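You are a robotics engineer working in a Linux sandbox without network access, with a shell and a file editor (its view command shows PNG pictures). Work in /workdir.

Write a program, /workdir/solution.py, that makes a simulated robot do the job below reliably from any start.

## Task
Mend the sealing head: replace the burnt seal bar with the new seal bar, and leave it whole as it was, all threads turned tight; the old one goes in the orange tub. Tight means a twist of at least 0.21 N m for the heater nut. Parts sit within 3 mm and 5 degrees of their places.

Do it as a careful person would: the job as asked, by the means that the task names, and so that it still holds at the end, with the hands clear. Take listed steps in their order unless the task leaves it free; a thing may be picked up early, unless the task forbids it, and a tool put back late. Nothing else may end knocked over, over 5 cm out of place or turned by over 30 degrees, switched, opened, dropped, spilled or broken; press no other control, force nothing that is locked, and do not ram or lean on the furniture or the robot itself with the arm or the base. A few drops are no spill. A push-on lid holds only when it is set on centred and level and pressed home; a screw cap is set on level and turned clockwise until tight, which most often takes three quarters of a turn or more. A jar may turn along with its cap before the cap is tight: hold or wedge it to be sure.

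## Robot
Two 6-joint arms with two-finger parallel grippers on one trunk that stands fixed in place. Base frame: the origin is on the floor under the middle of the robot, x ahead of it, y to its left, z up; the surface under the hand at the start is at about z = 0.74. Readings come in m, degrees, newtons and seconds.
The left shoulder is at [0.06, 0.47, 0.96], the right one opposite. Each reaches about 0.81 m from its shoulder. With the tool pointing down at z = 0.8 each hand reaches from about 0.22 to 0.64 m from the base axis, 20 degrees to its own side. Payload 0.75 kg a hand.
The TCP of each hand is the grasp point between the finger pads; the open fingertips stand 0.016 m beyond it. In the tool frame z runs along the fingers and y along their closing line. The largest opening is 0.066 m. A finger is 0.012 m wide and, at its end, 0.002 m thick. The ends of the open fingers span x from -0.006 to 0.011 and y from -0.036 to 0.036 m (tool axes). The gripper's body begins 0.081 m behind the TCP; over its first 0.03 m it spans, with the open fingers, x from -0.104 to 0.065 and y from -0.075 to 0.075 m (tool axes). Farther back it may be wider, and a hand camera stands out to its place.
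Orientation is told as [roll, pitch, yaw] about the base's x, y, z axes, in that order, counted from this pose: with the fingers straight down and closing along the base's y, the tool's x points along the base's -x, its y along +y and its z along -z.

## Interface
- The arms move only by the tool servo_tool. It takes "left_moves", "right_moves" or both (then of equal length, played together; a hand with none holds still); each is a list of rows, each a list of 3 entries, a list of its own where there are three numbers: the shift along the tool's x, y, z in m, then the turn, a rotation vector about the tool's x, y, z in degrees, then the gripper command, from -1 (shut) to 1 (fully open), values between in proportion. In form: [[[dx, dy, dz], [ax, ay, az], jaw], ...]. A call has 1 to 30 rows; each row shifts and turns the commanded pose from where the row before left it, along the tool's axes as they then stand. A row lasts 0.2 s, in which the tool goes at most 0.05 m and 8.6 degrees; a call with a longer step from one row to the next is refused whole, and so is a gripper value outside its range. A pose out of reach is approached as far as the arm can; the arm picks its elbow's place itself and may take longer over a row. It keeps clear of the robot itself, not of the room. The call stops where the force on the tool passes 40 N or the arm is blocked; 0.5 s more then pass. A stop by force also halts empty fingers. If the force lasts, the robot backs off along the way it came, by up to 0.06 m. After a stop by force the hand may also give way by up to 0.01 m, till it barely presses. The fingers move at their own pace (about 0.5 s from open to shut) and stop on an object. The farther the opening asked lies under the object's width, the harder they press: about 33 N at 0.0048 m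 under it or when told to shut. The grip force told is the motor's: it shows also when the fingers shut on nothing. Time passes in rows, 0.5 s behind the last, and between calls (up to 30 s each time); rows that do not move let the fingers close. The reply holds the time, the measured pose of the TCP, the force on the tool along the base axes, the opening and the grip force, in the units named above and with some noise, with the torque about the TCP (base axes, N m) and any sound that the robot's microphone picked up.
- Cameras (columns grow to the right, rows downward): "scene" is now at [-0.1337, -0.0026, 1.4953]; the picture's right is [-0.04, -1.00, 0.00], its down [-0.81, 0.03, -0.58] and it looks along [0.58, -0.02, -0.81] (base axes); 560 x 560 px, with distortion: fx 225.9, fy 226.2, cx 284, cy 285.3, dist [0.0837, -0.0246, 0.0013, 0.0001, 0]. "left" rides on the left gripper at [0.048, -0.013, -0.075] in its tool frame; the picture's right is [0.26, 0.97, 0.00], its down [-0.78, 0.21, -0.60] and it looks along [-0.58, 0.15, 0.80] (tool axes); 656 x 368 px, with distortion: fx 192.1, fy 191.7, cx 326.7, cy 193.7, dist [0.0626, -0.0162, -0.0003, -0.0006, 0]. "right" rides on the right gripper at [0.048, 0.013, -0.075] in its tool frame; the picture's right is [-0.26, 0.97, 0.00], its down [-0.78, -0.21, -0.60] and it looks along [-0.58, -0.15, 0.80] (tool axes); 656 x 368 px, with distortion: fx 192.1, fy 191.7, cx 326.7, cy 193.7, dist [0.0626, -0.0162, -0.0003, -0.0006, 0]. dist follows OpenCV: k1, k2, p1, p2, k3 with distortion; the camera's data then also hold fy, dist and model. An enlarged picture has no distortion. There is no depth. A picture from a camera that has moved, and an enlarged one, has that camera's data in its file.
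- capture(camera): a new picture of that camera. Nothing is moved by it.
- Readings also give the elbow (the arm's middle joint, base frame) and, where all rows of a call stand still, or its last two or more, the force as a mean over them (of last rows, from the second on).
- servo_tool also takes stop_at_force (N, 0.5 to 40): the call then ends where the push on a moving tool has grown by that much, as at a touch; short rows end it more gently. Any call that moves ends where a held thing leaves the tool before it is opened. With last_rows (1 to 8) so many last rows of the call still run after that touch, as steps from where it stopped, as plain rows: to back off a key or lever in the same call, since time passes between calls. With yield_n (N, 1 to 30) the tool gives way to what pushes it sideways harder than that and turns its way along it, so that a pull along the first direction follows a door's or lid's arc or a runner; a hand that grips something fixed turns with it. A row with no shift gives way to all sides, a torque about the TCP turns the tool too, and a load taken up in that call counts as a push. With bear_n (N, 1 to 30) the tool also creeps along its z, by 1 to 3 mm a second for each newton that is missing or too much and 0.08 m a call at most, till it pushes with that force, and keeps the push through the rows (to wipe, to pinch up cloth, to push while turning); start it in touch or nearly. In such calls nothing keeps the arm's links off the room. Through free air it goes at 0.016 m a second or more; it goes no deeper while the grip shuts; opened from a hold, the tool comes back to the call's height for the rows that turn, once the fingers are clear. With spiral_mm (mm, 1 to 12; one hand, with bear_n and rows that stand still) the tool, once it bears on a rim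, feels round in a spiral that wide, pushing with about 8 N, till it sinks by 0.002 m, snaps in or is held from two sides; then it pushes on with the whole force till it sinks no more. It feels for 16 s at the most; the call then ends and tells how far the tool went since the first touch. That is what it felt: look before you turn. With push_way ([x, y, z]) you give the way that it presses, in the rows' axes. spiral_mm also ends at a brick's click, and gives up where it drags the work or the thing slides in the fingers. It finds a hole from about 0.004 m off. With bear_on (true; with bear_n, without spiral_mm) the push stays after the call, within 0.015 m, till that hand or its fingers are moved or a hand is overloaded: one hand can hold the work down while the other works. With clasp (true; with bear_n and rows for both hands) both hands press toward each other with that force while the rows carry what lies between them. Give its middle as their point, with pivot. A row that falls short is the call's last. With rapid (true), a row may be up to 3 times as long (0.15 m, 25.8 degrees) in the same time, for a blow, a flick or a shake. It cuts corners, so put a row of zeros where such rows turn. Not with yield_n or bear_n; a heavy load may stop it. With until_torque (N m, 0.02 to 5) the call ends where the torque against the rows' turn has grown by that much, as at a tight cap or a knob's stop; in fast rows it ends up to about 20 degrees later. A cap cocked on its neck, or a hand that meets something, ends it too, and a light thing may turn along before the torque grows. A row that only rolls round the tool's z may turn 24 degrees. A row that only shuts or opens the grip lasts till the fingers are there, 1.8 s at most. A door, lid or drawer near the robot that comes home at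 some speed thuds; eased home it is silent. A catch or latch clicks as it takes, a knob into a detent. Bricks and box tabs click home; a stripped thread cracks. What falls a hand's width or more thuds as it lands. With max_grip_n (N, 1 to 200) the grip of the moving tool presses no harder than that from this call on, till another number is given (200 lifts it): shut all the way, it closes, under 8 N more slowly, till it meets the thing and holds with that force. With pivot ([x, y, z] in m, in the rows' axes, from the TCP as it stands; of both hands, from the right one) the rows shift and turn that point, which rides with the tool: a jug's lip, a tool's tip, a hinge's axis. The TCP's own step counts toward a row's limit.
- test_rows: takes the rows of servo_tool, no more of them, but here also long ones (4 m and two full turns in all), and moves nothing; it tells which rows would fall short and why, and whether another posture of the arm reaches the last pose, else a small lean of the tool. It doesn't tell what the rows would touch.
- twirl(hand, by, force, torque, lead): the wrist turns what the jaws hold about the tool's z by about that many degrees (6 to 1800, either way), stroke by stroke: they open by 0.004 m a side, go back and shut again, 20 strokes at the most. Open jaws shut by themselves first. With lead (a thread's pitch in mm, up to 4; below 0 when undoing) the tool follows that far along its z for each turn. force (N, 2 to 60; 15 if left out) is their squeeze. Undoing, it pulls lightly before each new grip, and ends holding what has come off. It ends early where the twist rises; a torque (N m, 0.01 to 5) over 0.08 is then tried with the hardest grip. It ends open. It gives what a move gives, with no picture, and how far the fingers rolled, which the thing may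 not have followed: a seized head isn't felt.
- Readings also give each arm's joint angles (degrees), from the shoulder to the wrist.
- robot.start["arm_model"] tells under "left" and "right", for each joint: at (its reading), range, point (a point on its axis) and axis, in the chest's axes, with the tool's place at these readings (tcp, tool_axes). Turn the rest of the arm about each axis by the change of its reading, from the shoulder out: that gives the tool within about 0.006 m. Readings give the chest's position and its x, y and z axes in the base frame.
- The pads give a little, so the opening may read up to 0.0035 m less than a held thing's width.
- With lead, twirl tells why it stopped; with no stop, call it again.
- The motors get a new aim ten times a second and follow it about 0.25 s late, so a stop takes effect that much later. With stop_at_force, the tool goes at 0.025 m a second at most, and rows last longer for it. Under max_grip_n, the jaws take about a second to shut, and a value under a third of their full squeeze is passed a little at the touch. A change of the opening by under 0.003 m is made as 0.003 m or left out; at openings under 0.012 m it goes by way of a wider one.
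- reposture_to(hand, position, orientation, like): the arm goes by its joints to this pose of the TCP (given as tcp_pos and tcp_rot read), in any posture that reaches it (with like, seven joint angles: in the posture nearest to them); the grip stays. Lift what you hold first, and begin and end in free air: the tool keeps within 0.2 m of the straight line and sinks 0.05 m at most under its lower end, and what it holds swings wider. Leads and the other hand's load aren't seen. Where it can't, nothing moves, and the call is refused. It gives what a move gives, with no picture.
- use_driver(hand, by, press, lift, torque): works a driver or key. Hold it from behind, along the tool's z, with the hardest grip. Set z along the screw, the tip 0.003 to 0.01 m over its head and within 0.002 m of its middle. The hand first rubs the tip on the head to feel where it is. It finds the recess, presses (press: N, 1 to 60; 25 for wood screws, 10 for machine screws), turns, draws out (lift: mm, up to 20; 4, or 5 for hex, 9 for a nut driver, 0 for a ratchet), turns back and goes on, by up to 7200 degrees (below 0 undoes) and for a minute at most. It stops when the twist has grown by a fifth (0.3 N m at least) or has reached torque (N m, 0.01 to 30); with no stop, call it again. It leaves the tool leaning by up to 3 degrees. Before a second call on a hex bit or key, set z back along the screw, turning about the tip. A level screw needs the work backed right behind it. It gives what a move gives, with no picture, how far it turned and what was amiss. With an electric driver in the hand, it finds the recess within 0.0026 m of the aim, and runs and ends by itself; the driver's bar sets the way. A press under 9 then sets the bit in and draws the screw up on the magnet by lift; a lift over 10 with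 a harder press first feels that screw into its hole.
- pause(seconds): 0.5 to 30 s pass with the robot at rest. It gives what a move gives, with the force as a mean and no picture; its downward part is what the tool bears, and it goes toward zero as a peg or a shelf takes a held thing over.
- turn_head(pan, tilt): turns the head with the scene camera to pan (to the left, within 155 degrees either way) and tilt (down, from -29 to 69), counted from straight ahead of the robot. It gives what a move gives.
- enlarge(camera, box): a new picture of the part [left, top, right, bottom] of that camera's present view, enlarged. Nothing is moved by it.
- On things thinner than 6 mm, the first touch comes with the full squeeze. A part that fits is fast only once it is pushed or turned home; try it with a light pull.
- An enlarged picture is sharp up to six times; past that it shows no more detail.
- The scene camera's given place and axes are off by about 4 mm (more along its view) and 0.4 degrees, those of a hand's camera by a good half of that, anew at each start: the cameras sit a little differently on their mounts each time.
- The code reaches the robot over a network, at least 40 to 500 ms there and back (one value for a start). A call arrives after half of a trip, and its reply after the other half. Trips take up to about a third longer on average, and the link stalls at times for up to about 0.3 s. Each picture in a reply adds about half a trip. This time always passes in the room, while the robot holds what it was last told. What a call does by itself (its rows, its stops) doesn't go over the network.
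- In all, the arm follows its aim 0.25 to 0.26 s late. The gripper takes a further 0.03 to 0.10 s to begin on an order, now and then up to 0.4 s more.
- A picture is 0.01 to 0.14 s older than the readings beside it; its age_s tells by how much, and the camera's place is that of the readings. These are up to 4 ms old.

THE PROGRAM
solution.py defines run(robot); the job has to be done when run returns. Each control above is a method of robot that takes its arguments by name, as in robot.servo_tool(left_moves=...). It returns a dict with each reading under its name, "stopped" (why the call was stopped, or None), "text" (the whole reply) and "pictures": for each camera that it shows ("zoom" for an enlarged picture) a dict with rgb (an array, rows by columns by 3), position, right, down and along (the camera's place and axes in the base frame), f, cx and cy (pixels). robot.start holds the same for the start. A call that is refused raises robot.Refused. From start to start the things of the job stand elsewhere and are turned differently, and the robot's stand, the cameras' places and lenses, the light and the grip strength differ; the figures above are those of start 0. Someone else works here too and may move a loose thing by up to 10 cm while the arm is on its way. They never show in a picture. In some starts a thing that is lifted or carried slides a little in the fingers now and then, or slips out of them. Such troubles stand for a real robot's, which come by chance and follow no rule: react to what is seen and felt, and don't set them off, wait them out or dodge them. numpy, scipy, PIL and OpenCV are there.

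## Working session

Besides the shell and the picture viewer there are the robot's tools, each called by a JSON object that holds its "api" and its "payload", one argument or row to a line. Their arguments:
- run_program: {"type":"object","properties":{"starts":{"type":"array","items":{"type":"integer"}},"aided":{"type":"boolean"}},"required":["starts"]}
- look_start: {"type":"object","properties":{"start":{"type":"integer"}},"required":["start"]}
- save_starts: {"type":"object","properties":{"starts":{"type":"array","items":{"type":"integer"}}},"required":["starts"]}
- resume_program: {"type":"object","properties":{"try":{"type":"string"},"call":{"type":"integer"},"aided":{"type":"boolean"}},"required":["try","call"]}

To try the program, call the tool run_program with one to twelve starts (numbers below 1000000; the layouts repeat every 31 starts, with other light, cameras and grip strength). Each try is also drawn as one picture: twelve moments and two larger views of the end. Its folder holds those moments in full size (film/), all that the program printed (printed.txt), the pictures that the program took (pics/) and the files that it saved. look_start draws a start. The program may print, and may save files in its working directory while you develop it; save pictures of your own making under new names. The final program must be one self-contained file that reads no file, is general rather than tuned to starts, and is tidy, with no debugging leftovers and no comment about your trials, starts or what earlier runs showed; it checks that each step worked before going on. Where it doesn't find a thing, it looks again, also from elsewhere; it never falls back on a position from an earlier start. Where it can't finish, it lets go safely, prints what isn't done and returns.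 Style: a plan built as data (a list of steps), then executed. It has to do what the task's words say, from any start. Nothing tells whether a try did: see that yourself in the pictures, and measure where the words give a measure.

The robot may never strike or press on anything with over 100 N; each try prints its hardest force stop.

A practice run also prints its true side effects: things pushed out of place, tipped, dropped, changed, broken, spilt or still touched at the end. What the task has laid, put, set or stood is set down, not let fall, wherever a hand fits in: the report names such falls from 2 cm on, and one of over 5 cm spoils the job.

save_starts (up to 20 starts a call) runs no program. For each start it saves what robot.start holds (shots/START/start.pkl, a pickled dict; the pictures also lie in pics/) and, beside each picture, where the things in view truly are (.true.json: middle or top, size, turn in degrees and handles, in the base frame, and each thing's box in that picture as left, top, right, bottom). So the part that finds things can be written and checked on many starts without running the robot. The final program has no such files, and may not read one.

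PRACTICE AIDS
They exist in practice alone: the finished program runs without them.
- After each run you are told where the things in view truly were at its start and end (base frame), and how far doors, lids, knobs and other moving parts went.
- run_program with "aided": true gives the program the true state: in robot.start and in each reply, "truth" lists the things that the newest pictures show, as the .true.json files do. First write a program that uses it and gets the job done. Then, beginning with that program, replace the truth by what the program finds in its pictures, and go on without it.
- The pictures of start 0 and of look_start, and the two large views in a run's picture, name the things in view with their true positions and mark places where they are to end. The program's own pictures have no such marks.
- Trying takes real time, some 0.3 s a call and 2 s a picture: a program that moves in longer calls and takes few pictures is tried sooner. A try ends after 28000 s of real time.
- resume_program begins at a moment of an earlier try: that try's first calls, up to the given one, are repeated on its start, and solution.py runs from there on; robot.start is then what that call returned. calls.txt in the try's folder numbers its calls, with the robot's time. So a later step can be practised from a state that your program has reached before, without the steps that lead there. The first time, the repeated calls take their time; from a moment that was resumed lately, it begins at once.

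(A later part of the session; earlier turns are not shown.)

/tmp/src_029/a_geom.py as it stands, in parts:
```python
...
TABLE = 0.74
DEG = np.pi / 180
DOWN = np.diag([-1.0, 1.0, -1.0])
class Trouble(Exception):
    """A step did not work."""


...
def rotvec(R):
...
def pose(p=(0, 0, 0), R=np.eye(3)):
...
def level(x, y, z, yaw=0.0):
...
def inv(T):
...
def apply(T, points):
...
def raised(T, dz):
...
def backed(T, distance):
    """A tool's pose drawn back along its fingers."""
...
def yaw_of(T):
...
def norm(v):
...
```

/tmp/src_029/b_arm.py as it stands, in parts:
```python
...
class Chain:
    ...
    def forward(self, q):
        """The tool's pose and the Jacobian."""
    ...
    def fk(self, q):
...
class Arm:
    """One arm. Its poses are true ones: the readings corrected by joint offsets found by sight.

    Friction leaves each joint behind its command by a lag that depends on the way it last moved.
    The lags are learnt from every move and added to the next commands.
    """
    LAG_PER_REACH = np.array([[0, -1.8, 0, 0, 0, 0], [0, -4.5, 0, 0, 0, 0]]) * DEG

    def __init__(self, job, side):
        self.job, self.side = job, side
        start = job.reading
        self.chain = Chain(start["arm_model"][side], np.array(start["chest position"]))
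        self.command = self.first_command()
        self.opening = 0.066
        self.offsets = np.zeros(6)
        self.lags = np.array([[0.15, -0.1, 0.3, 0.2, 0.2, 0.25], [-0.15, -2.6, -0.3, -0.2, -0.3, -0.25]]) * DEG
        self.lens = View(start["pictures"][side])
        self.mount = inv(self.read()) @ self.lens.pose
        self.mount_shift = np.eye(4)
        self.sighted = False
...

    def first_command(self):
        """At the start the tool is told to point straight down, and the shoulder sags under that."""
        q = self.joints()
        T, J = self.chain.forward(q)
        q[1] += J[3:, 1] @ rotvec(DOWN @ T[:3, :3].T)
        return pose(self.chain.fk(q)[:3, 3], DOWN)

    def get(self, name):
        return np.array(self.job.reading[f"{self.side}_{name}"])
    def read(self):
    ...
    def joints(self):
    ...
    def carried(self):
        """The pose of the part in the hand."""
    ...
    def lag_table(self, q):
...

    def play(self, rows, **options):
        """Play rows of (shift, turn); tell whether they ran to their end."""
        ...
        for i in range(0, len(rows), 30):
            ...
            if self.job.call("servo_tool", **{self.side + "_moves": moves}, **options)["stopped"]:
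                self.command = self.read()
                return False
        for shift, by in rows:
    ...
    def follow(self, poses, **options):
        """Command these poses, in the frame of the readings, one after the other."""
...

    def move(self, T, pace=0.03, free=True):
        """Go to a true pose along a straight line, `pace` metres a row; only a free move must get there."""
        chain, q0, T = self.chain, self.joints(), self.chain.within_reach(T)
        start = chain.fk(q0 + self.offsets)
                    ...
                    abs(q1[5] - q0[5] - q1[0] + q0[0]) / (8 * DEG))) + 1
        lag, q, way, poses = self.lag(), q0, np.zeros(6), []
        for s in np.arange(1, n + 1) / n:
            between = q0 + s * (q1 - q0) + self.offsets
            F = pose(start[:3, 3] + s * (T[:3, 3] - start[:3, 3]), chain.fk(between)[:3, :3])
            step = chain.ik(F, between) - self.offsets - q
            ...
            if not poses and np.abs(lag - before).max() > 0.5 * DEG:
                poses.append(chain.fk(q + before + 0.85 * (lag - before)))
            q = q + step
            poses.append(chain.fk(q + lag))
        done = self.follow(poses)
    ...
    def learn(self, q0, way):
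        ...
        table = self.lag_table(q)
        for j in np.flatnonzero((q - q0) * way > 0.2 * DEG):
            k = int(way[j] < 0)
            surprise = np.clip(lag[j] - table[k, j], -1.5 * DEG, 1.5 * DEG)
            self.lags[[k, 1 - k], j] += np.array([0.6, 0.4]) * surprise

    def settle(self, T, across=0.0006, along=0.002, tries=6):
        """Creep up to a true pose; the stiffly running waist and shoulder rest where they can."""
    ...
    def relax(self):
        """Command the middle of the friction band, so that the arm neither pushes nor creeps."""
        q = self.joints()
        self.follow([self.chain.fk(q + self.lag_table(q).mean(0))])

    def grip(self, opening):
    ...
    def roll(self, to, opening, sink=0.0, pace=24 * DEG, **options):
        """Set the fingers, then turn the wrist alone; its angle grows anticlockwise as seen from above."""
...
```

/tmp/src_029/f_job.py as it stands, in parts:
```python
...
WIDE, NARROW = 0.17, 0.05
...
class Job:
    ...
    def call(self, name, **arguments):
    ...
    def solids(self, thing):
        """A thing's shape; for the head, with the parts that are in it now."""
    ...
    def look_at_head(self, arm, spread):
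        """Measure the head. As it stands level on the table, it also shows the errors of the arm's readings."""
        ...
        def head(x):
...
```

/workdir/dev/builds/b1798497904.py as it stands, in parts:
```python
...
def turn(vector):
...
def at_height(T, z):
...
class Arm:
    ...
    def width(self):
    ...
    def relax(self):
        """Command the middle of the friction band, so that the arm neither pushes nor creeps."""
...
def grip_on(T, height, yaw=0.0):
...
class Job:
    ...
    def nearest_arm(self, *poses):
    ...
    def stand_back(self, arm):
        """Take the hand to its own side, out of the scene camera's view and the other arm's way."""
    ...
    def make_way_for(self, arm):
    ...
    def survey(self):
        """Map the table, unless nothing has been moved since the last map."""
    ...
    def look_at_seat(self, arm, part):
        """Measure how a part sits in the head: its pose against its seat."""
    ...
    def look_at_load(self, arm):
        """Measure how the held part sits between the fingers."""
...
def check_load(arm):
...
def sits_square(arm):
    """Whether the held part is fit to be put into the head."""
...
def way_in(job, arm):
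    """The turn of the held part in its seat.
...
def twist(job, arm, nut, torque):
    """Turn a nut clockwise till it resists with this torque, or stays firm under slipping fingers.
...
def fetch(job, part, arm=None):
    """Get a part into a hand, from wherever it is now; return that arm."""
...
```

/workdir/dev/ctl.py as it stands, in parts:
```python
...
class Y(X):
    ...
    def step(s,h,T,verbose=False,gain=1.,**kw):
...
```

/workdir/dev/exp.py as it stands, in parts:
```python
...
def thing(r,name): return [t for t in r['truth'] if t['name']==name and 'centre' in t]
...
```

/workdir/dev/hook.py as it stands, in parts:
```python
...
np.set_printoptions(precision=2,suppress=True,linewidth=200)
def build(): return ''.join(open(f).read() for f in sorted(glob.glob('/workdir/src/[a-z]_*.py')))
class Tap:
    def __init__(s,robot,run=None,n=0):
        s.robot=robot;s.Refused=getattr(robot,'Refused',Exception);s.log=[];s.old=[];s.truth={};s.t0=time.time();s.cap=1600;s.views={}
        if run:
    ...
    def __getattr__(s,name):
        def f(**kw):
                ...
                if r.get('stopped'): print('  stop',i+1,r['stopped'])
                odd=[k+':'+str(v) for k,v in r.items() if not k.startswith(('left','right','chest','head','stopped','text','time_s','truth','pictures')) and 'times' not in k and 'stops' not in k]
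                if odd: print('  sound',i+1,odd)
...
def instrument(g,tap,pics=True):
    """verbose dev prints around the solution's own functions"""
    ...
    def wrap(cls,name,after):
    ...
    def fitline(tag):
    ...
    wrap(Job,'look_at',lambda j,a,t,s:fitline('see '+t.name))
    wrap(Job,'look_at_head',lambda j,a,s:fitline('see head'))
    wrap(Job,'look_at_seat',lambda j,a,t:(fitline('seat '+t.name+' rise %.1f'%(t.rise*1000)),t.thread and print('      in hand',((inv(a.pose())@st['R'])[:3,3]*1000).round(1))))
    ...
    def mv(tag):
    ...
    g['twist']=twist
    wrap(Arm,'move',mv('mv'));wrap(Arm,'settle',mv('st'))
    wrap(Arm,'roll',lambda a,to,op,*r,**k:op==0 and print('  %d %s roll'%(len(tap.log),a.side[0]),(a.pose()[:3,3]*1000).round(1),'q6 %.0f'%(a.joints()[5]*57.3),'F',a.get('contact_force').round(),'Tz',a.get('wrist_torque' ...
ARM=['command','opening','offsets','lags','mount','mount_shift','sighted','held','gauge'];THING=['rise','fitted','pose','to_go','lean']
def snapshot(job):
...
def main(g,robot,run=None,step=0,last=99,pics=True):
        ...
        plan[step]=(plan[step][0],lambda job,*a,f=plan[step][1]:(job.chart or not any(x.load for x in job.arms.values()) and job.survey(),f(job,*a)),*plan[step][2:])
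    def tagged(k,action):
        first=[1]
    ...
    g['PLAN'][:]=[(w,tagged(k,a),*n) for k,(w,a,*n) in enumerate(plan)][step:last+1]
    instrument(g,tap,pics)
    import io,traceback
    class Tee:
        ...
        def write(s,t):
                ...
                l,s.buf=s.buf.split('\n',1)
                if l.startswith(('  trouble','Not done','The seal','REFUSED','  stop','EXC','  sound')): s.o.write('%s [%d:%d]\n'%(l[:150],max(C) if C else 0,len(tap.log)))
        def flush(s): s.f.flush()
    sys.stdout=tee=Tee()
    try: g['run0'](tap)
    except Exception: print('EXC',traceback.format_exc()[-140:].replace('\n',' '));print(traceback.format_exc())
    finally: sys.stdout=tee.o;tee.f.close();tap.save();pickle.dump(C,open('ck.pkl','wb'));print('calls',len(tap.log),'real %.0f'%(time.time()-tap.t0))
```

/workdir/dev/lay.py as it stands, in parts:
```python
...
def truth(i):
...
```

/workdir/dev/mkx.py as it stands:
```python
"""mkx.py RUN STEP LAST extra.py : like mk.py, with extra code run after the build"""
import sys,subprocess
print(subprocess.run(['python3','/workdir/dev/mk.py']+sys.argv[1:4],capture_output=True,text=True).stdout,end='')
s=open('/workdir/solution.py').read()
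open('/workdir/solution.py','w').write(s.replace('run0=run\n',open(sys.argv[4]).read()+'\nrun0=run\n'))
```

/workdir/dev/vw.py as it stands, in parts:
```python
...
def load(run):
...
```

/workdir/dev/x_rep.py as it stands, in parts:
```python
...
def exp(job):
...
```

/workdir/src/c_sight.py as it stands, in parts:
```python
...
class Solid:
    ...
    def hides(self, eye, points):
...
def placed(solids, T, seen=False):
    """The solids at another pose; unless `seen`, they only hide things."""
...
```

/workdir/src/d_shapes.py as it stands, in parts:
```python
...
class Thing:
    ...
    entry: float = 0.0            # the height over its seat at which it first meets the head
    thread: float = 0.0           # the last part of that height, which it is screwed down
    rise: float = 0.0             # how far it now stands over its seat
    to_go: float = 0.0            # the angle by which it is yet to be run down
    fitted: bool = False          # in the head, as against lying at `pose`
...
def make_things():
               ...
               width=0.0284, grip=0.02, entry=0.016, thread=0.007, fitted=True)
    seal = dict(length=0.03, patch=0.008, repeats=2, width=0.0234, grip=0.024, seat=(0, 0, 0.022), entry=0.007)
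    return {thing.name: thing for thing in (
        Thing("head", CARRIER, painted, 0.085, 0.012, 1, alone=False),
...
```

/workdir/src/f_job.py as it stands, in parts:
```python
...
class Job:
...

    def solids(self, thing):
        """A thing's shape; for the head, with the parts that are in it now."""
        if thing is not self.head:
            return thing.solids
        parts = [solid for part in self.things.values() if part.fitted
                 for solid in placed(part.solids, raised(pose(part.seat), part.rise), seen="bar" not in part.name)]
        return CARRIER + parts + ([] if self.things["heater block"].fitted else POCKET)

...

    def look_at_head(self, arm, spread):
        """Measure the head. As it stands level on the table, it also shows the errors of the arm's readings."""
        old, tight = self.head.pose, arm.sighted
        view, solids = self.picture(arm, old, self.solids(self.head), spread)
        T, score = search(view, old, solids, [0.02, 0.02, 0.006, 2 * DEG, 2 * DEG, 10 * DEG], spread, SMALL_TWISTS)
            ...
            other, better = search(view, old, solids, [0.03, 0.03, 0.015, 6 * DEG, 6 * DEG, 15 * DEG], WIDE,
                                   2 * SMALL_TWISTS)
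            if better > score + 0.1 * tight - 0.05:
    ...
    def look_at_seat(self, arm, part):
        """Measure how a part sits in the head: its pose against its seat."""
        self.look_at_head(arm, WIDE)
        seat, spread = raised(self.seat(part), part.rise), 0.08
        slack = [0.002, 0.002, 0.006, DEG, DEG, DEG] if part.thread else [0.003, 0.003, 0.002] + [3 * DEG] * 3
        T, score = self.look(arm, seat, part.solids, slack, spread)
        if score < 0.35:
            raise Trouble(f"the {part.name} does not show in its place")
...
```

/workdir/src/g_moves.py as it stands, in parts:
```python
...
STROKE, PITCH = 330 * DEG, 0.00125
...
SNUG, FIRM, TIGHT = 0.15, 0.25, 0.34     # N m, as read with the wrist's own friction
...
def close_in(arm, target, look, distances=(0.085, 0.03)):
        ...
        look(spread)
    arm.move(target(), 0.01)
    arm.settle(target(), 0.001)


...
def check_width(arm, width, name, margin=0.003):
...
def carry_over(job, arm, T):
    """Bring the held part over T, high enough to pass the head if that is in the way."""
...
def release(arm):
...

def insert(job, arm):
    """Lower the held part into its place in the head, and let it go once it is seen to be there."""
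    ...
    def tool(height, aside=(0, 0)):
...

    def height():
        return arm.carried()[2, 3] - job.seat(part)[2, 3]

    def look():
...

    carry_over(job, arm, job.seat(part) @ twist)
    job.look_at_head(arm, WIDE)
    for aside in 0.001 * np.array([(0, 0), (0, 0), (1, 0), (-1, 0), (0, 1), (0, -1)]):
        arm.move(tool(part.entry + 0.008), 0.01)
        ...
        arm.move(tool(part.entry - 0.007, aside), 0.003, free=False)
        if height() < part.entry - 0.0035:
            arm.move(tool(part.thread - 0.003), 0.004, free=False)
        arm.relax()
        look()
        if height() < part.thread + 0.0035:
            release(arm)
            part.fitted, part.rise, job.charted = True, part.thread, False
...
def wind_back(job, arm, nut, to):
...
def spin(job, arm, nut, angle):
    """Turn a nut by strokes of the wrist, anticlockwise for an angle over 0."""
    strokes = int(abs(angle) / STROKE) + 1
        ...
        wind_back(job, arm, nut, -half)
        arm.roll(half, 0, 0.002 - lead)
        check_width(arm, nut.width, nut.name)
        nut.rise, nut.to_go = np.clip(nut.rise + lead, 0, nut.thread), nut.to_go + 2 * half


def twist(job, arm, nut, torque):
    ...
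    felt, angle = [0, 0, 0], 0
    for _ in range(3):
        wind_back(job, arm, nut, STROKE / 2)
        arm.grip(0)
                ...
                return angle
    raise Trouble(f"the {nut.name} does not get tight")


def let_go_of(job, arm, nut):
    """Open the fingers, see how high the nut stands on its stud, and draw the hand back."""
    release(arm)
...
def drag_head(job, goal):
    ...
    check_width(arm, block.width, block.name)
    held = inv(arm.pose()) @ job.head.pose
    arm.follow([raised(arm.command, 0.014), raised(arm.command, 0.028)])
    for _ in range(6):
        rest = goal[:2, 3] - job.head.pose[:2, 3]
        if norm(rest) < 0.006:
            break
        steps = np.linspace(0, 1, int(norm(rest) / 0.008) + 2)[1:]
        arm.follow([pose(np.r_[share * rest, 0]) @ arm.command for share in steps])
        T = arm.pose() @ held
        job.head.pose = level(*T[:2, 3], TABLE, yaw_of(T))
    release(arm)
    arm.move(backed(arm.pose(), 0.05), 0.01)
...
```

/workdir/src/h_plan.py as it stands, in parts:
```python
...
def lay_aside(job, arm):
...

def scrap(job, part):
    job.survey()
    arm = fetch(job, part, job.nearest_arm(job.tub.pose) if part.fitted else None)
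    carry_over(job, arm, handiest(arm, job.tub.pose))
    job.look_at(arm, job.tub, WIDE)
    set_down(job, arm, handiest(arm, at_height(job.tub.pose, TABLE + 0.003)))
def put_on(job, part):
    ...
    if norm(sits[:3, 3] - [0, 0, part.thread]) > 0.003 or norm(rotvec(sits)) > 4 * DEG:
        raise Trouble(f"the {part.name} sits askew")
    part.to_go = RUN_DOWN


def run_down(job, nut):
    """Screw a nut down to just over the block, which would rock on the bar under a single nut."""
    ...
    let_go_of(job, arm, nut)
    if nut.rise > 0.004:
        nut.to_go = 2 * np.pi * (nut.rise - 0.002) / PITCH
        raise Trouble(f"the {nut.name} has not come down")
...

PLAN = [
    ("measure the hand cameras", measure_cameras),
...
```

```bash
cd /workdir; cp -r src /tmp/src_030; python3 - <<'E'
import re
def sub(f,*pairs):
    p='/workdir/src/'+f;s=open(p).read()
    for a,b in pairs:
        assert s.count(a)==1,(f,a,s.count(a))
        s=s.replace(a,b)
    open(p,'w').write(s)
open('/workdir/dev/ed.py','w').write('''def sub(f,*pairs):
    p='/workdir/src/'+f;s=open(p).read()
    for a,b in pairs:
        assert s.count(a)==1,(f,a,s.count(a))
        s=s.replace(a,b)
    open(p,'w').write(s)
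''')
sub('a_geom.py',('''    """A step did not work."""
''','''    """A step did not work; it may be tried again."""


class Setback(Exception):
    """The head has been put together wrongly, and has to come apart again."""
'''))
sub('b_arm.py',
('''[0, -4.5, 0, 0, 0, 0]]) * DEG
''','''[0, -4.5, 0, 0, 0, 0]]) * DEG
    STIFFNESS = np.array([200, 200, 200, 100, 100, 100])       # N m per radian
'''),
('''        self.command = self.first_command()
''','''        self.command, self.anchored = self.read(), False
'''),
('''[[0.15, -0.1, 0.3, 0.2, 0.2, 0.25], [-0.15, -2.6, -0.3, -0.2, -0.3, -0.25]]''','''[[0.15, -0.2, 0, 0.2, 0.3, 0.2], [-0.15, -2.8, -0.9, -0.2, -0.25, -0.25]]'''),
('''    def first_command(self):
        """At the start the tool is told to point straight down, and the shoulder sags under that."""
        q = self.joints()
        T, J = self.chain.forward(q)
        q[1] += J[3:, 1] @ rotvec(DOWN @ T[:3, :3].T)
        return pose(self.chain.fk(q)[:3, 3], DOWN)

''',''),
('''    def play(self, rows, **options):''','''    def neutral(self):
        """The command in the middle of the friction band, at which the arm neither pushes nor creeps."""
        q = self.joints()
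        return self.chain.fk(q + self.lag_table(q).mean(0))

    def anchor(self):
        """At the start and after a stop the command is only roughly known; naming a pose makes it exact."""
        T = self.neutral()
        angles = Rotation.from_matrix(T[:3, :3] @ DOWN).as_euler("xyz", degrees=True)
        with suppress(self.job.robot.Refused):
            reply = self.job.call("reposture_to", hand=self.side, position=T[:3, 3].tolist(),
                                  orientation=angles.tolist(), like=self.get("joint angles").tolist())
            self.command, self.anchored = T, not reply["stopped"]

    def deflection(self, q, force):
        """How far the commands have to lead the joints for the tool to push with this force."""
        return self.chain.forward(q)[1][:3].T @ force / self.STIFFNESS

    def play(self, rows, **options):'''),
('''                self.command = self.read()
                return False''','''                self.command, self.anchored = self.read(), False
                return False'''),
('''    def move(self, T, pace=0.03, free=True):
        """Go to a true pose along a straight line, `pace` metres a row; only a free move must get there."""
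''','''    def move(self, T, pace=0.03, free=True, force=(0, 0, 0)):
        """Go to a true pose along a straight line, `pace` metres a row; only a free move must get there."""
        if not self.anchored and self.pose()[2, 3] > TABLE + 0.11:
            self.anchor()
'''),
('''        lag, q, way, poses = self.lag(), q0, np.zeros(6), []
''','''        lag, q, way, poses = self.lag(), q0, np.zeros(6), []
        if np.any(force):
            lag = self.lag_table(q).mean(0)
'''),
('''                poses.append(chain.fk(q + before + 0.85 * (lag - before)))
            q = q + step
            poses.append(chain.fk(q + lag))''','''                poses.append(chain.fk(q + before + 0.85 * (lag - before) + self.deflection(q, force)))
            q = q + step
            poses.append(chain.fk(q + lag + self.deflection(q, force)))'''),
('''        for j in np.flatnonzero((q - q0) * way > 0.2 * DEG):''','''        for j in np.flatnonzero((q - q0) * way * self.anchored > 0.2 * DEG):'''),
('np.array([0.6, 0.4]) * surprise','np.array([0.45, 0.25]) * surprise'),
('''        """Command the middle of the friction band, so that the arm neither pushes nor creeps."""
        q = self.joints()
        self.follow([self.chain.fk(q + self.lag_table(q).mean(0))])
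''','''        self.follow([self.neutral()])

    def wiggle(self, down=10, aside=10):
        """Press down while a sideways push goes round twice and fades; both in newtons."""
        q, share = self.joints(), np.linspace(0, 1, 17)
        lag = self.lag_table(q).mean(0)
        lag[1] = self.lag_table(q)[0, 1]
        pushes = aside * np.minimum(1, 2 - 2 * share) * np.exp(4j * np.pi * share)
        self.follow([self.chain.fk(q + lag + self.deflection(q, (p.real, p.imag, -down))) for p in pushes])
'''))
sub('d_shapes.py',
('''    thread: float = 0.0           # the last part of that height, which it is screwed down
''','''    thread: float = 0.0           # the last part of that height, which it is screwed down
    close_fit: bool = False       # it has next to no play in its seat
'''),
('''    seal = dict(length=0.03, patch=0.008, repeats=2, width=0.0234, grip=0.024, seat=(0, 0, 0.022), entry=0.007)
''','''    seal = dict(length=0.03, patch=0.008, repeats=2, width=0.0234, grip=0.024, seat=(0, 0, 0.022), entry=0.007,
                close_fit=True)
'''))
sub('f_job.py',
('''    def solids(self, thing):
        """A thing's shape; for the head, with the parts that are in it now."""
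        if thing is not self.head:
            return thing.solids
        parts = [solid for part in self.things.values() if part.fitted
                 for solid in placed(part.solids, raised(pose(part.seat), part.rise), seen="bar" not in part.name)]
''','''    def solids(self, thing, doubtful=None):
        """A thing's shape; for the head, with the parts that are in it now, of which a doubtful one only hides."""
        if thing is not self.head:
            return thing.solids
        parts = [solid for part in self.things.values() if part.fitted for solid in placed(
            part.solids, raised(pose(part.seat), part.rise), seen=not part.close_fit and part is not doubtful)]
'''),
('''    def look_at_head(self, arm, spread):''','''    def look_at_head(self, arm, spread, doubtful=None):'''),
('''self.solids(self.head), spread)''','''self.solids(self.head, doubtful), spread)'''),
('''                                   2 * SMALL_TWISTS)''','''                                   np.arange(-8, 9, 4) * DEG)'''),
('''        self.look_at_head(arm, WIDE)
        seat, spread = raised(self.seat(part), part.rise), 0.08
        slack = [0.002, 0.002, 0.006, DEG, DEG, DEG] if part.thread else [0.003, 0.003, 0.002] + [3 * DEG] * 3
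        T, score = self.look(arm, seat, part.solids, slack, spread)
''','''        self.look_at_head(arm, WIDE, part)
        seat, spread = raised(self.seat(part), part.rise), 0.08
        slack = [0.001, 0.001, 0.008, DEG, DEG, DEG] if part.thread else [0.002, 0.002, 0.003] + [4 * DEG] * 3
        T, score = self.look(arm, seat, part.solids, slack, spread)
'''))
sub('g_moves.py',
('''    arm.move(target(), 0.01)
    arm.settle(target(), 0.001)
''','''    arm.move(backed(target(), 0.021), 0.01)
    arm.settle(backed(target(), 0.021), 0.002, 0.004)
    arm.move(target(), 0.008)
    if (inv(arm.pose()) @ target())[2, 3] > 0.007:
        raise Trouble("the fingers have met something")
    arm.settle(target(), 0.001)
'''),
('''    def height():
        return arm.carried()[2, 3] - job.seat(part)[2, 3]
''','''    def height(along=0.0):
        return apply(arm.carried(), [along, 0, 0])[2] - job.seat(part)[2, 3]

    def home():
        if part.close_fit:
            return max(height(-part.length), height(part.length)) < 0.0017
        return height() < part.thread + 0.0035
'''),
('''    carry_over(job, arm, job.seat(part) @ twist)
    job.look_at_head(arm, WIDE)
''','''    carry_over(job, arm, vantage(arm, tool(0)) @ arm.held)
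    job.look_at_head(arm, WIDE)
'''),
('''        if height() < part.entry - 0.0035:
            arm.move(tool(part.thread - 0.003), 0.004, free=False)
''','''        if part.close_fit and height() < part.entry - 0.003:
            arm.wiggle()
        elif height() < part.entry - 0.0035:
            arm.move(tool(part.thread - 0.003), 0.004, free=False)
'''),
('''        if height() < part.thread + 0.0035:
            release(arm)''','''        if home():
            release(arm)'''),
('''def insert(job, arm):''','''def vantage(arm, tool):
    """A pose beside this one, from which the camera sees past the held part to what lies under the tool."""
    return min((tool @ pose((0.025, side * 0.6 * arm.load.length, 0)) for side in (-1, 1)), key=arm.chain.span)


def insert(job, arm):'''),
('''        arm.roll(half, 0, 0.002 - lead)
        check_width(arm, nut.width, nut.name)
        nut.rise, nut.to_go = np.clip(nut.rise + lead, 0, nut.thread), nut.to_go + 2 * half
''','''        free = arm.roll(half, 0, 0.002 - lead, **({"until_torque": SNUG} if angle < 0 else {}))
        check_width(arm, nut.width, nut.name)
        nut.rise, nut.to_go = np.clip(nut.rise + lead, 0, nut.thread), nut.to_go + 2 * half
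        if angle < 0 and not free:
            return
'''),
('''    """Turn a nut by strokes of the wrist, anticlockwise for an angle over 0."""''','''    """Turn a nut by strokes of the wrist: anticlockwise for an angle over 0, else only till it bears."""'''),
('''    for _ in range(3):
        wind_back(job, arm, nut, STROKE / 2)''','''    for _ in range(4):
        wind_back(job, arm, nut, STROKE / 2)'''),
('''    raise Trouble(f"the {nut.name} does not get tight")''','''    let_go_of(job, arm, nut)
    raise Setback(f"the {nut.name} does not get tight")'''),
('''    held = inv(arm.pose()) @ job.head.pose
    arm.follow([raised(arm.command, 0.014), raised(arm.command, 0.028)])
    for _ in range(6):
        rest = goal[:2, 3] - job.head.pose[:2, 3]
        if norm(rest) < 0.006:
            break
        steps = np.linspace(0, 1, int(norm(rest) / 0.008) + 2)[1:]
        arm.follow([pose(np.r_[share * rest, 0]) @ arm.command for share in steps])
        T = arm.pose() @ held
        job.head.pose = level(*T[:2, 3], TABLE, yaw_of(T))
''','''    held, rest = inv(arm.pose()) @ job.head.pose, (goal - job.head.pose)[:2, 3]
    pull = 8 * rest / norm(rest)
    for _ in range(6):
        arm.move(goal @ inv(held), 0.008, free=False, force=(*pull, 8))
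        T = arm.pose() @ held
        job.head.pose = level(*T[:2, 3], TABLE, yaw_of(T))
        check_width(arm, block.width, block.name)
        rest = (goal - T)[:2, 3]
        if norm(rest) < 0.006:
            break
        pull = pull + 450 * rest * min(1, 0.015 / norm(rest))
'''))
sub('h_plan.py',
('''        raise Trouble(f"the {part.name} sits askew")
''','''        raise Trouble(f"the {part.name} sits askew")
'''),
('''    if nut.rise > 0.004:
''','''    if nut.rise > nut.thread - 0.001:
        raise Setback(f"the {nut.name} does not take its thread")
    if nut.rise > 0.004:
'''))
E
sed -i "s/^ARM=\['command',/ARM=['command','anchored',/" dev/hook.py
python3 - <<'E'
s=open('/workdir/dev/hook.py').read()
s=s.replace("wrap(Job,'look_at_head',lambda j,a,s:fitline('see head'))","wrap(Job,'look_at_head',lambda j,a,s,d=None:fitline('see head'))")
s=s.replace("odd=[k+':'+str(v) for k,v in r.items() if not k.startswith(('left','right','chest','head','stopped','text','time_s','truth','pictures')) and 'times' not in k and 'stops' not in k]","odd=[k+':'+str(v) for k,v in r.items() if not k.startswith(('left','right','chest','head','stopped','text','time_s','truth','pictures')) and 'times' not in k and 'stops' not in k]")
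s=s.replace("wrap(Arm,'move',mv('mv'));","wrap(Arm,'wiggle',lambda a,*r,**k:print('  %d wiggle'%len(tap.log),(a.pose()[:3,3]*1000).round(1),'F',a.get('contact_force').round()));wrap(Arm,'anchor',lambda a:print('  %d anchor'%len(tap.log),a.side,a.anchored));wrap(Arm,'move',mv('mv'));")
open('/workdir/dev/hook.py','w').write(s)
E
grep -n "odd" dev/hook.py | head -3
```

```text
33:                odd=[k+':'+str(v) for k,v in r.items() if not k.startswith(('left','right','chest','head','stopped','text','time_s','truth','pictures')) and 'times' not in k and 'stops' not in k]
34:                if odd: print('  sound',i+1,odd)
```

```bash
cd /workdir; python3 - <<'E'
import sys;sys.path.insert(0,'dev')
from ed import sub
s=open('src/h_plan.py').read()
i=s.index('PLAN = [')
s=s[:i]+'''GET_READY = [
    ("measure the hand cameras", measure_cameras),
    ("clear the workplace", clear_workplace, "new bar"),
    ("draw the head between the arms", draw_near),
]
MEND = [
    ("undo the left nut", undo, "left nut"),
    ("take off the left nut", take_off, "left nut"),
    ("undo the right nut", undo, "right nut"),
    ("take off the right nut", take_off, "right nut"),
    ("lift off the heater block", take_off, "heater block"),
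    ("put the burnt bar in the tub", scrap, "burnt bar"),
    ("lay in the new bar", put_on, "new bar"),
    ("set the heater block back", put_on, "heater block"),
    ("see that the block lies flat", inspect, "heater block"),
    ("set the right nut on its stud", put_on, "right nut"),
    ("run the right nut down", run_down, "right nut"),
    ("set the left nut on its stud", put_on, "left nut"),
    ("run the left nut down", run_down, "left nut"),
    ("level the heater block", level_block, "left nut"),
    ("tighten the right nut", tighten, "right nut"),
    ("tighten the left nut", tighten, "left nut"),
    ("try both nuts once more", try_nuts, "right nut", "left nut"),
    ("see that all parts are home", inspect, "heater block", "right nut", "left nut"),
    ("push the head back to its place", push_back),
]
PLAN = GET_READY + MEND


# ---------------------------------------------------------------- running the plan

def recover(job):
    """After a trouble: note what has slipped out, set down or let go of all else, and get the hands clear."""
    job.charted = False
    for arm in job.arms.values():
        if arm.load and abs(arm.width() - arm.gauge) > 0.003:
            arm.load = None
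        if arm.load:
            lay_aside(job, arm)
        elif arm.opening == 0:
            release(arm)
        job.stand_back(arm)


def attempt(job, action, *things):
    """Do a step, trying again after a trouble; tell whether it got done."""
    for count in range(7):
        try:
            if count:
                recover(job)
                job.survey()
            action(job, *things)
            return True
        except (Trouble, job.robot.Refused, ValueError, IndexError, cv2.error) as trouble:
            print(f"  trouble: {trouble}")
    return False


def run(robot):
    job, number, setbacks = Job(robot), 0, 0
    while number < len(PLAN) and setbacks < 4:
        words, action, *names = PLAN[number]
        print(words)
        try:
            if not attempt(job, action, *[job.things[name] for name in names]):
                break
            number += 1
        except Setback as setback:
            print(f"  setback: {setback}")
            number, setbacks = len(GET_READY), setbacks + 1
    attempt(job, recover)
    left = [step[0] for step in PLAN[number:]]
    print("Not done: " + "; ".join(left) if left else "The sealing head is mended.")
'''
open('src/h_plan.py','w').write(s)
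sub('h_plan.py',
('''def scrap(job, part):
    job.survey()
''','''def scrap(job, part):
    job.survey()
    if part.pose is not None and np.all(np.abs((inv(job.tub.pose) @ part.pose)[:2, 3]) < (0.055, 0.04)):
        return
'''),
('''def run_down(job, nut):''','''def inspect(job, *parts):
    """From across the head, see that these parts sit level and right down in their places."""
    arm = job.nearest_arm(job.head.pose)
    job.make_way_for(arm)
    arm.opening = 0.066
    across = [grip_on(job.head.pose, 0.12, side * np.pi / 2) @ pose((0.02, 0, 0)) for side in (-1, 1)]
    arm.move(at_height(arm.pose(), max(arm.pose()[2, 3], TABLE + 0.12)))
    arm.move(min(across, key=arm.chain.span))
    for part in parts:
        sits = job.look_at_seat(arm, part)
        if sits[2, 3] > 0.003 or abs(rotvec(sits)[1]) > 2 * DEG:
            raise Setback(f"the {part.name} does not sit right down")


def run_down(job, nut):'''))
s=open('dev/hook.py').read()
a=s.index("    def tagged(k,action):");b=s.index("    instrument(g,tap,pics)")
s=s[:a]+'''    begun=[]
    def tagged(k,action):
        first=[1]
        def f(job,*a):
            if k<step and not begun: return
            begun.append(1)
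            if k>last: raise SystemExit
            if first: first.pop();C[k]=(len(tap.log),snapshot(job));print(' [step %d call %d t %s]'%(k,len(tap.log),job.reading['time_s']))
            try: action(job,*a)
            except (ValueError,IndexError,cv2.error):
                import traceback;print('EXC',traceback.format_exc()[-140:].replace('\\n',' '));print(traceback.format_exc());raise
            if k==last: C[k+1]=(len(tap.log),snapshot(job));print(' [step %d call %d]'%(k+1,len(tap.log)))
        return f
    g['PLAN'][:]=[(w,tagged(k,a),*n) for k,(w,a,*n) in enumerate(plan)]
'''+s[b:]
s=s.replace("    try: g['run0'](tap)\n","    try: g['run0'](tap)\n    except SystemExit as x: print('  stop harness',x) if x.args else 0\n")
s=s.replace("('  trouble','Not done'","('  trouble','  setback','Not done'")
s=s.replace("s.cap=1600","s.cap=2600").replace(">5000:",">7000:")
open('dev/hook.py','w').write(s)
E
cat dev/dry.py | head -30; python3 -m pyflakes <(python3 -c "
import sys;sys.path.insert(0,'dev')
from hook import build;print(build())") 2>&1 | head
```

```text
"""offline: replay a log through solution.py up to the first live call"""
import sys;sys.path.insert(0,'/workdir/dev')
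from hook import *
exec(build())
s=pickle.load(open('/workdir/shots/0/start.pkl','rb'))
class R: start=s
job=Job(R)
for a in job.arms.values():
    print(a.joints()/DEG,gap(a.chain.fk(a.chain.angles(a.get('joint angles'))),a.read()),a.chain.posture(grip_on(level(.35,0,0),.82,.5))/DEG)
python3.13: No module named pyflakes
```

```bash
cd /workdir; cat > dev/x_wig.py <<'E'
_put=put_on
def exp(job,part):
    if getattr(job,'xdone',0): return _put(job,part)
    job.xdone=1
    arm=fetch(job,part);tap=job.robot;twist=way_in(job,arm)
    def tool(h,a=(0,0)): return job.seat(part)@twist@pose((*a,h))@inv(arm.held)
    def rel(): M=inv(job.seat(part)@twist)@arm.carried();return np.r_[M[:3,3]*1000,rotvec(M)/DEG].round(1)
    def true():
        b=tap.truth['new seal bar'][0];h=tap.truth['head carrier'][0]
        return (turn([0,0,-yaw_of(job.seat(part)@twist)])@(np.array(b['centre'])-h['centre'])*1000+[0,0,6]).round(1),b['tilt'],h['centre'][:2]
    def look(): check_load(arm);job.look_at_load(arm);job.look_at_head(arm,NARROW)
    carry_over(job,arm,vantage(arm,tool(0))@arm.held);job.look_at_head(arm,WIDE)
    k=0
    for a in [(0,1.5),(1.8,0),(0,-1.5),(-1.8,0)]:
      for par in [(10,10),(6,6),(5,12),(14,9)]:
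        arm.move(tool(.015),.01);look()
        if not sits_square(arm): return _put(job,part)
        arm.settle(tool(.012,np.array(a)*.001),.0005);o=[rel()[:3]]
        arm.move(tool(0,np.array(a)*.001),.003,free=False);o+=[rel()[:3]]
        if o[-1][2]<4.5: arm.wiggle(*par);o+=['wig',rel()[:3]]
        arm.relax();look()
        print('X',par,a,*o,'seen',rel(),*true())
        arm.move(raised(arm.pose(),.013),.004)
    _put(job,part)
PLAN[9]=('exp',exp,'new bar')
E
python3 dev/mkx.py - 0 99 dev/x_wig.py
```

```text
(no output)
```

{"api": "run_program", "payload": {
  "starts": [2,10,3,28],
  "aided": true
}}

```text
start 2: the program ran to its end; ended at 825 s after 661 calls; force stops 0; side effects: none; picture: runs/036_start2/film.png
truly, at the start (base frame, m): head carrier middle [0.503, 0.131, 0.778], turned -20.0 degrees; new seal bar middle [0.428, 0.382, 0.758], turned 81.0 degrees; heater block middle [0.503, 0.131, 0.795], turned -20.0 degrees; heater nut middle [0.452, 0.149, 0.809], turned -20.0 degrees; heater nut middle [0.554, 0.112, 0.809], turned -20.0 degrees; orange tub top [0.45, -0.194, 0.743], turned -102.0 degrees; orange tub middle [0.45, -0.194, 0.757], turned -102.0 degrees; repair kit board middle [0.458, 0.424, 0.744], turned -100.0 degrees
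truly, at the end (base frame, m): head carrier middle [0.318, -0.009, 0.777], turned -26.0 degrees; new seal bar middle [0.318, -0.008, 0.771], turned 154.0 degrees; heater block middle [0.411, -0.354, 0.755], turned 2.0 degrees; heater nut middle [0.374, 0.206, 0.749], turned -25.0 degrees; heater nut middle [0.373, -0.227, 0.749], turned 70.0 degrees; burnt seal bar middle [0.448, -0.192, 0.754], turned -101.0 degrees; orange tub top [0.451, -0.194, 0.743], turned -102.0 degrees; repair kit board middle [0.458, 0.424, 0.744], turned -100.0 degrees; orange tub middle [0.451, -0.194, 0.757], turned -102.0 degrees
  trouble: the heater block does not go in [10:600]
  trouble: the heater block is not where it was [10:608]
  trouble: the heater block is not where it was [10:617]
  trouble: the heater block does not show in the hand [10:638]
  trouble: the heater block is not where it was [10:645]
  trouble: the heater block is not where it was [10:652]
  trouble: the heater block is not where it was [10:659]
Not done: set the heater block back; see that the block lies flat; set the right nut on its stud; run the right nut down; set the left nut on its stud [10:661]
calls 661 real 1269

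start 10: the program ran to its end; ended at 1393 s after 1049 calls; force stops 0; side effects: none; picture: runs/036_start10/film.png
truly, at the start (base frame, m): head carrier middle [0.483, 0.06, 0.778], turned -90.0 degrees; new seal bar middle [0.344, 0.374, 0.758], turned -130.0 degrees; heater block middle [0.483, 0.06, 0.795], turned -90.0 degrees; heater nut middle [0.483, 0.114, 0.809], turned -90.0 degrees; heater nut middle [0.483, 0.006, 0.809], turned -90.0 degrees; burnt seal bar middle [0.483, 0.06, 0.772], turned -90.0 degrees; orange tub top [0.483, -0.233, 0.743], turned -99.0 degrees; orange tub middle [0.483, -0.233, 0.757], turned -99.0 degrees; repair kit board middle [0.444, 0.384, 0.744], turned -95.0 degrees
truly, at the end (base frame, m): head carrier middle [0.488, 0.061, 0.778], turned -89.0 degrees; new seal bar middle [0.488, 0.061, 0.772], turned 91.0 degrees; heater block middle [0.487, 0.061, 0.795], turned -89.0 degrees; heater nut middle [0.487, 0.115, 0.809], turned -127.0 degrees; heater nut middle [0.489, 0.007, 0.809], turned -29.0 degrees; burnt seal bar middle [0.495, -0.242, 0.754], turned -101.0 degrees; orange tub top [0.496, -0.237, 0.743], turned -102.0 degrees; repair kit board middle [0.445, 0.384, 0.744], turned -95.0 degrees; orange tub middle [0.496, -0.237, 0.757], turned -102.0 degrees
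  trouble: the right nut does not go in [12:653]
  trouble: the right nut does not show in its place [20:1013]
The sealing head is mended. [21:1049]
calls 1049 real 1971

start 3: the program ran to its end; ended at 1158 s after 969 calls; force stops 0; side effects: none; picture: runs/036_start3/film.png
truly, at the start (base frame, m): head carrier middle [0.378, 0.089, 0.778], turned -38.0 degrees; new seal bar middle [0.396, 0.293, 0.758], turned -113.0 degrees; heater block middle [0.378, 0.089, 0.795], turned -38.0 degrees; heater nut middle [0.336, 0.122, 0.809], turned -38.0 degrees; heater nut middle [0.421, 0.056, 0.809], turned -38.0 degrees; burnt seal bar middle [0.378, 0.089, 0.772], turned -38.0 degrees; orange tub top [0.386, -0.213, 0.743], turned -94.0 degrees; orange tub middle [0.386, -0.213, 0.757], turned -94.0 degrees; repair kit board middle [0.373, 0.391, 0.744], turned -95.0 degrees; leaflet middle [0.7, 0.057, 0.873], turned -78.0 degrees; air filter middle [0.66, 0.46, 0.747], turned 96.0 degrees
truly, at the end (base frame, m): head carrier middle [0.373, 0.087, 0.778], turned -40.0 degrees; new seal bar middle [0.373, 0.087, 0.772], turned -40.0 degrees; heater block middle [0.374, 0.086, 0.795], turned -40.0 degrees; heater nut middle [0.332, 0.122, 0.809], turned -79.0 degrees; heater nut middle [0.414, 0.052, 0.809], turned -117.0 degrees; burnt seal bar middle [0.387, -0.213, 0.754], turned -94.0 degrees; orange tub top [0.386, -0.213, 0.743], turned -94.0 degrees; repair kit board middle [0.373, 0.391, 0.744], turned -95.0 degrees; orange tub middle [0.386, -0.213, 0.757], turned -94.0 degrees; air filter middle [0.66, 0.46, 0.747], turned 96.0 degrees
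  trouble: the right nut is not where it was [12:585]
The sealing head is mended. [21:969]
calls 969 real 1710

start 28: the program ran to its end; ended at 2224 s after 1565 calls; force stops 0; side effects: none; picture: runs/036_start28/film.png
truly, at the start (base frame, m): head carrier middle [0.517, -0.125, 0.778], turned -128.0 degrees; new seal bar middle [0.56, 0.128, 0.75], turned 34.0 degrees; heater block middle [0.517, -0.125, 0.795], turned -128.0 degrees; heater nut middle [0.551, -0.083, 0.809], turned -128.0 degrees; heater nut middle [0.484, -0.167, 0.809], turned -128.0 degrees; burnt seal bar middle [0.517, -0.125, 0.772], turned -128.0 degrees; orange tub top [0.454, -0.329, 0.743], turned -90.0 degrees; orange tub middle [0.454, -0.329, 0.757], turned -90.0 degrees; repair kit board middle [0.465, 0.299, 0.744], turned -80.0 degrees; leaflet middle [0.742, -0.012, 0.873], turned -90.0 degrees
truly, at the end (base frame, m): head carrier middle [0.521, -0.13, 0.778], turned -130.0 degrees; new seal bar middle [0.522, -0.13, 0.772], turned -130.0 degrees; heater block middle [0.522, -0.13, 0.795], turned -130.0 degrees; heater nut middle [0.556, -0.088, 0.809], turned 41.0 degrees; heater nut middle [0.487, -0.171, 0.809], turned -17.0 degrees; burnt seal bar middle [0.455, -0.328, 0.754], turned -90.0 degrees; orange tub top [0.454, -0.329, 0.743], turned -89.0 degrees; orange tub middle [0.454, -0.329, 0.757], turned -89.0 degrees; repair kit board middle [0.465, 0.299, 0.744], turned -80.0 degrees
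  trouble: the new bar is not where it was [9:293]
  setback: the right nut does not sit right down [20:750]
  trouble: the left nut is stuck in the head [20:832]
  trouble: the left nut does not show in its place [20:862]
  trouble: the right nut is stuck in the head [20:971]
  trouble: the left nut does not show in its place [20:1531]
The sealing head is mended. [21:1565]
calls 1565 real 2890
```

```bash
cd /workdir; for s in 2 10 3 28; do echo == $s; grep '^X' runs/036_start$s/trace.txt | sed 's/array//g;s/  */ /g;s/\[ /[/g' | cut -c1-170; done
```

```text
== 2
X (10, 10) (0, 1.5) [0.5 1.4 11.2] [0.5 0.3 2.4] wig [0.3 -0.5 -0.6] seen [1.4 -0.4 1. -0.2 -0.9 0.2] [0. 0. -0.] 1 [0.319, -0.009]
X (6, 6) (0, 1.5) [-0.4 1.4 12. ] [0.1 -0.4 0.2] wig [0.5 -0.3 -0.4] seen [1.6 -0.3 1.3 -0.4 -1.2 0.3] [0. 0. -0.] 1 [0.319, -0.009]
X (5, 12) (0, 1.5) [0.4 1.2 10.5] [1. 1. 1.6] wig [0.6 -0.3 -0.2] seen [1.7 -0.5 1.2 -0.3 -1.3 0.3] [0. 0. -0.] 1 [0.319, -0.009]
X (14, 9) (0, 1.5) [0.1 1.6 10.7] [-0. 1. 0.3] wig [0.1 0.7 -0.3] seen [0.3 0.4 0.3 -0.1 0.1 0.4] [-0.4 0.9 -0. ] 1 [0.319, -0.009]
X (10, 10) (1.8, 0) [1.9 0.2 11.7] [1.9 -0.8 2.9] wig [2. -0.6 1.5] seen [2.6 -0.4 1.6 -0.2 -2.7 -0.1] [2.2 -0.1 2. ] 2 [0.319, -0.009]
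X (6, 6) (1.8, 0) [1.2 -0.8 13.3] [1.7 -0.3 2.4] wig [1.2 -0.3 1.1] seen [2.3 -0.4 1.2 0. -2.6 -0.1] [2.2 -0.1 2. ] 2 [0.319, -0.009]
X (5, 12) (1.8, 0) [2.1 0.3 11.4] [1.6 0.7 2.5] wig [0.7 -0.7 -0.4] seen [0.9 -0.3 0.2 -0.1 -0.2 0. ] [1.3 -0.5 -0. ] 1 [0.319, -0.009]
X (14, 9) (1.8, 0) [2.3 -0.3 9.8] [1.6 0.7 2.9] wig [1.6 -0.2 0.6] seen [1.4 0.1 0.1 0.3 1.1 -0.1] [1.3 -0.5 1. ] 2 [0.318, -0.009]
X (10, 10) (0, -1.5) [-0. -1.8 10.9] [0.5 -1. 2.1] wig [0. -1.3 0.2] seen [1.5 -0.4 1.2 0.1 -2.7 -0. ] [0.4 -0.9 1. ] 2 [0.318, -0.009]
X (6, 6) (0, -1.5) [1. -1.4 9.2] [0. -2.2 2.4] wig [-0.7 -1.6 1.9] seen [0. -1. 2.4 -0.1 0.3 -0. ] [-0.1 -2.2 3. ] 1 [0.318, -0.009]
X (5, 12) (0, -1.5) [2. -3.6 9.3] [-0.9 -1.1 2.2] wig [0.1 -0.9 -0.9] seen [0.6 -0.2 0.1 -0. 0. -0.1] [0.4 -0.9 -0. ] 2 [0.318, -0.009]
X (14, 9) (0, -1.5) [-0.2 -1.5 10.7] [-0.8 -1.4 2.7] wig [-0. -1.8 1.5] seen [0.1 -1.5 2.3 -0.2 0.3 -0. ] [-0.1 -2.2 3. ] 2 [0.318, -0.009]
X (10, 10) (-1.8, 0) [-2. -0.5 11. ] [-2.4 1.7 2.8] wig [-0.9 0.5 -1.7] seen [0.5 0.7 0.1 -0.3 1.9 0.1] [0. 0. -0.] 1 [0.318, -0.009]
X (6, 6) (-1.8, 0) [-1.3 0. 10.7] [-2.5 0.7 1.9] wig [-0.6 0.2 -1. ] seen [1. 0.1 1.1 -0.5 0.1 -0. ] [0.4 -0.9 1. ] 2 [0.318, -0.009]
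X (5, 12) (-1.8, 0) [-1.6 -0.5 11. ] [-2.2 -0.7 2.9] wig [-0.5 -0.5 -0.7] seen [1.2 -0.2 0.9 -0.1 -1. -0. ] [0.4 -0.9 -0. ] 1 [0.318, -0.009]
X (14, 9) (-1.8, 0) [-1.8 -0. 12. ] [-0.8 -0.2 -0.2] wig [-0.7 -0.1 -0.7] seen [-0.3 0.6 -0.1 0.2 0.4 -0.4] [-0.9 -0.4 -0. ] 1 [0.318, -0.009]
== 10
X (10, 10) (0, 1.5) [-0.8 1.7 8.7] [1.8 2.2 4.4] wig [-0.4 1.1 -1.1] seen [0.1 0.7 1.6 -0.1 0.5 -0.1] [0. 0. 1.] 0 [0.343, -0.001]
X (6, 6) (0, 1.5) [0.4 1.2 11.6] [1.6 1.9 3.7] wig [1. 2.1 3. ] seen [1.3 2. 3.7 0.4 0.2 0.2] [1. 2. 3.] 1 [0.343, -0.001]
X (5, 12) (0, 1.5) [0.3 1.4 12.8] [1.9 2.1 3.9] wig [0.2 0.7 0.5] seen [0.2 0.4 0.7 -0.2 0.4 0. ] [0. 0. -0.] 0 [0.343, -0.001]
X (14, 9) (0, 1.5) [-0.2 1.8 13.3] [2.8 3.7 6.7] seen [3.5 3.6 6.8 0.8 0.1 0. ] [3.9 3.1 6. ] 1 [0.343, -0.001]
X (10, 10) (1.8, 0) [2.6 0.7 12.4] [1. 1.2 3.2] wig [-1.5 0.4 -0.8] seen [-2. 0.3 3.1 -0.2 0. 0. ] [-1. -0. 1.] 0 [0.343, -0.001]
X (6, 6) (1.8, 0) [1.6 0.3 11.6] [3.6 1.5 6.1] seen [4.2 1.5 6.3 0.5 -0.6 0.1] [4. 1.1 6. ] 1 [0.343, -0.001]
X (5, 12) (1.8, 0) [1.5 -0. 12.1] [2. 1.1 3.8] wig [-0. 0.3 0.3] seen [-0.2 0.4 0.8 -0.4 0.5 0.1] [0. 0. -0.] 0 [0.343, -0.001]
X (14, 9) (1.8, 0) [1.6 -0.5 11.5] [1.6 0.2 1.8] wig [0.9 1.1 1.2] seen [3.4 1.6 6.8 0.1 -2.5 0.3] [3. 1.1 6. ] 3 [0.343, -0.001]
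X (10, 10) (0, -1.5) [-0. -1.1 11.3] [-1. -1. 3.] wig [-1.4 0.7 -0.9] seen [-0.9 0.4 0.5 0.3 0. 0.1] [-1. -0. -0.] 0 [0.343, -0.001]
X (6, 6) (0, -1.5) [-0.2 -1.9 13.4] [0.4 -0.6 3.5] wig [-1.4 0.3 0. ] seen [-0.8 0. 0.3 0.4 -0.1 -0.1] [-1. -0. -0.] 0 [0.343, -0.001]
X (5, 12) (0, -1.5) [-0.3 -1. 11.9] [0.2 -0.8 3. ] wig [-1.1 0.4 -0.6] seen [0.9 0.6 0.4 -0.3 -1.9 0.2] [0. 0. 2.] 0 [0.343, -0.001]
== 3
X (10, 10) (0, 1.5) [0.9 1.8 12.3] [-1.3 -1.4 3.5] wig [0.5 -0.6 -0.9] seen [0.3 -0.3 1.3 0.2 0.4 0.2] [-0.8 -0.6 2. ] 0 [0.332, 0.008]
X (6, 6) (0, 1.5) [-0.1 2.1 12.4] [1.5 0.5 2.6] wig [0.9 -0.4 -0.3] seen [1.5 -0.5 1. -0.1 -0.8 0. ] [0. 0. -0.] 0 [0.332, 0.008]
X (5, 12) (0, 1.5) [0.4 3. 12.6] [0.3 -0.1 0.2] wig [1. -0.5 -0.5] seen [1.7 -0.7 1.3 -0.3 -1.3 0.2] [0. 0. -0.] 0 [0.332, 0.008]
X (14, 9) (0, 1.5) [0.4 1.1 10.7] [0.8 2.1 3.1] wig [0.2 1.5 2.1] seen [0.6 1.4 2.7 0.5 0.3 0.5] [0.1 1.4 3. ] 2 [0.332, 0.008]
X (10, 10) (1.8, 0) [0.7 -0.3 11. ] [1.6 -0.7 2.1] wig [0.6 -0.8 -0.7] seen [1.1 -0.7 0.3 -0.1 -0.2 0.2] [0. 0. -0.] 0 [0.332, 0.008]
X (6, 6) (1.8, 0) [3.1 -1. 11.3] [1.8 0.2 3.2] wig [1.7 -0.8 1.8] seen [2.6 -0.4 1.8 0.3 -3.1 0.2] [1.4 -0.1 2. ] 3 [0.332, 0.008]
X (5, 12) (1.8, 0) [0.3 0.6 10.8] [1.5 0.1 2.3] wig [0.4 -0.3 -0.2] seen [1.6 -0.4 1.3 0.1 -1.7 0.1] [0. 0. -0.] 1 [0.332, 0.008]
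X (14, 9) (1.8, 0) [-1.6 0.6 13.3] [-0.3 -2.7 5.4] seen [-0.4 -3.2 5.6 -0.3 0.7 0.8] [-1. -3.5 6. ] 1 [0.332, 0.008]
X (10, 10) (0, -1.5) [0.2 -1.6 10.9] [0.1 -2.5 5.3] seen [-0.5 -3. 6.5 -0.3 0.8 0.4] [-1. -3.5 7. ] 1 [0.332, 0.008]
X (6, 6) (0, -1.5) [-0.5 -1.5 11.3] [-0.7 -0.7 1.8] wig [-0.1 -0.1 -1.3] seen [-0.5 0.3 0.8 0. 0.7 0.2] [-1.4 0.1 1. ] 0 [0.332, 0.008]
X (5, 12) (0, -1.5) [-0.1 -1.3 13.1] [1.3 -0.5 2.2] wig [0.7 -0.8 -0.5] seen [0.5 -0.6 0.3 -0.1 0.4 -0. ] [-0.8 -0.6 -0. ] 0 [0.332, 0.008]
X (14, 9) (0, -1.5) [-0.2 -1.3 11.7] [0.7 -1.3 2.6] wig [0.5 -1.4 1.6] seen [0.8 -1.5 3. -0.1 0.5 0.1] [-0.1 -1.4 3. ] 2 [0.332, 0.008]
X (10, 10) (-1.8, 0) [-1.6 0.4 10.8] [-2.3 0. 2.6] wig [-0.9 0.2 0.2] seen [-2.9 -0.3 4.1 -0.4 3.9 -0. ] [-3.6 -0.4 5. ] 3 [0.332, 0.008]
== 28
```

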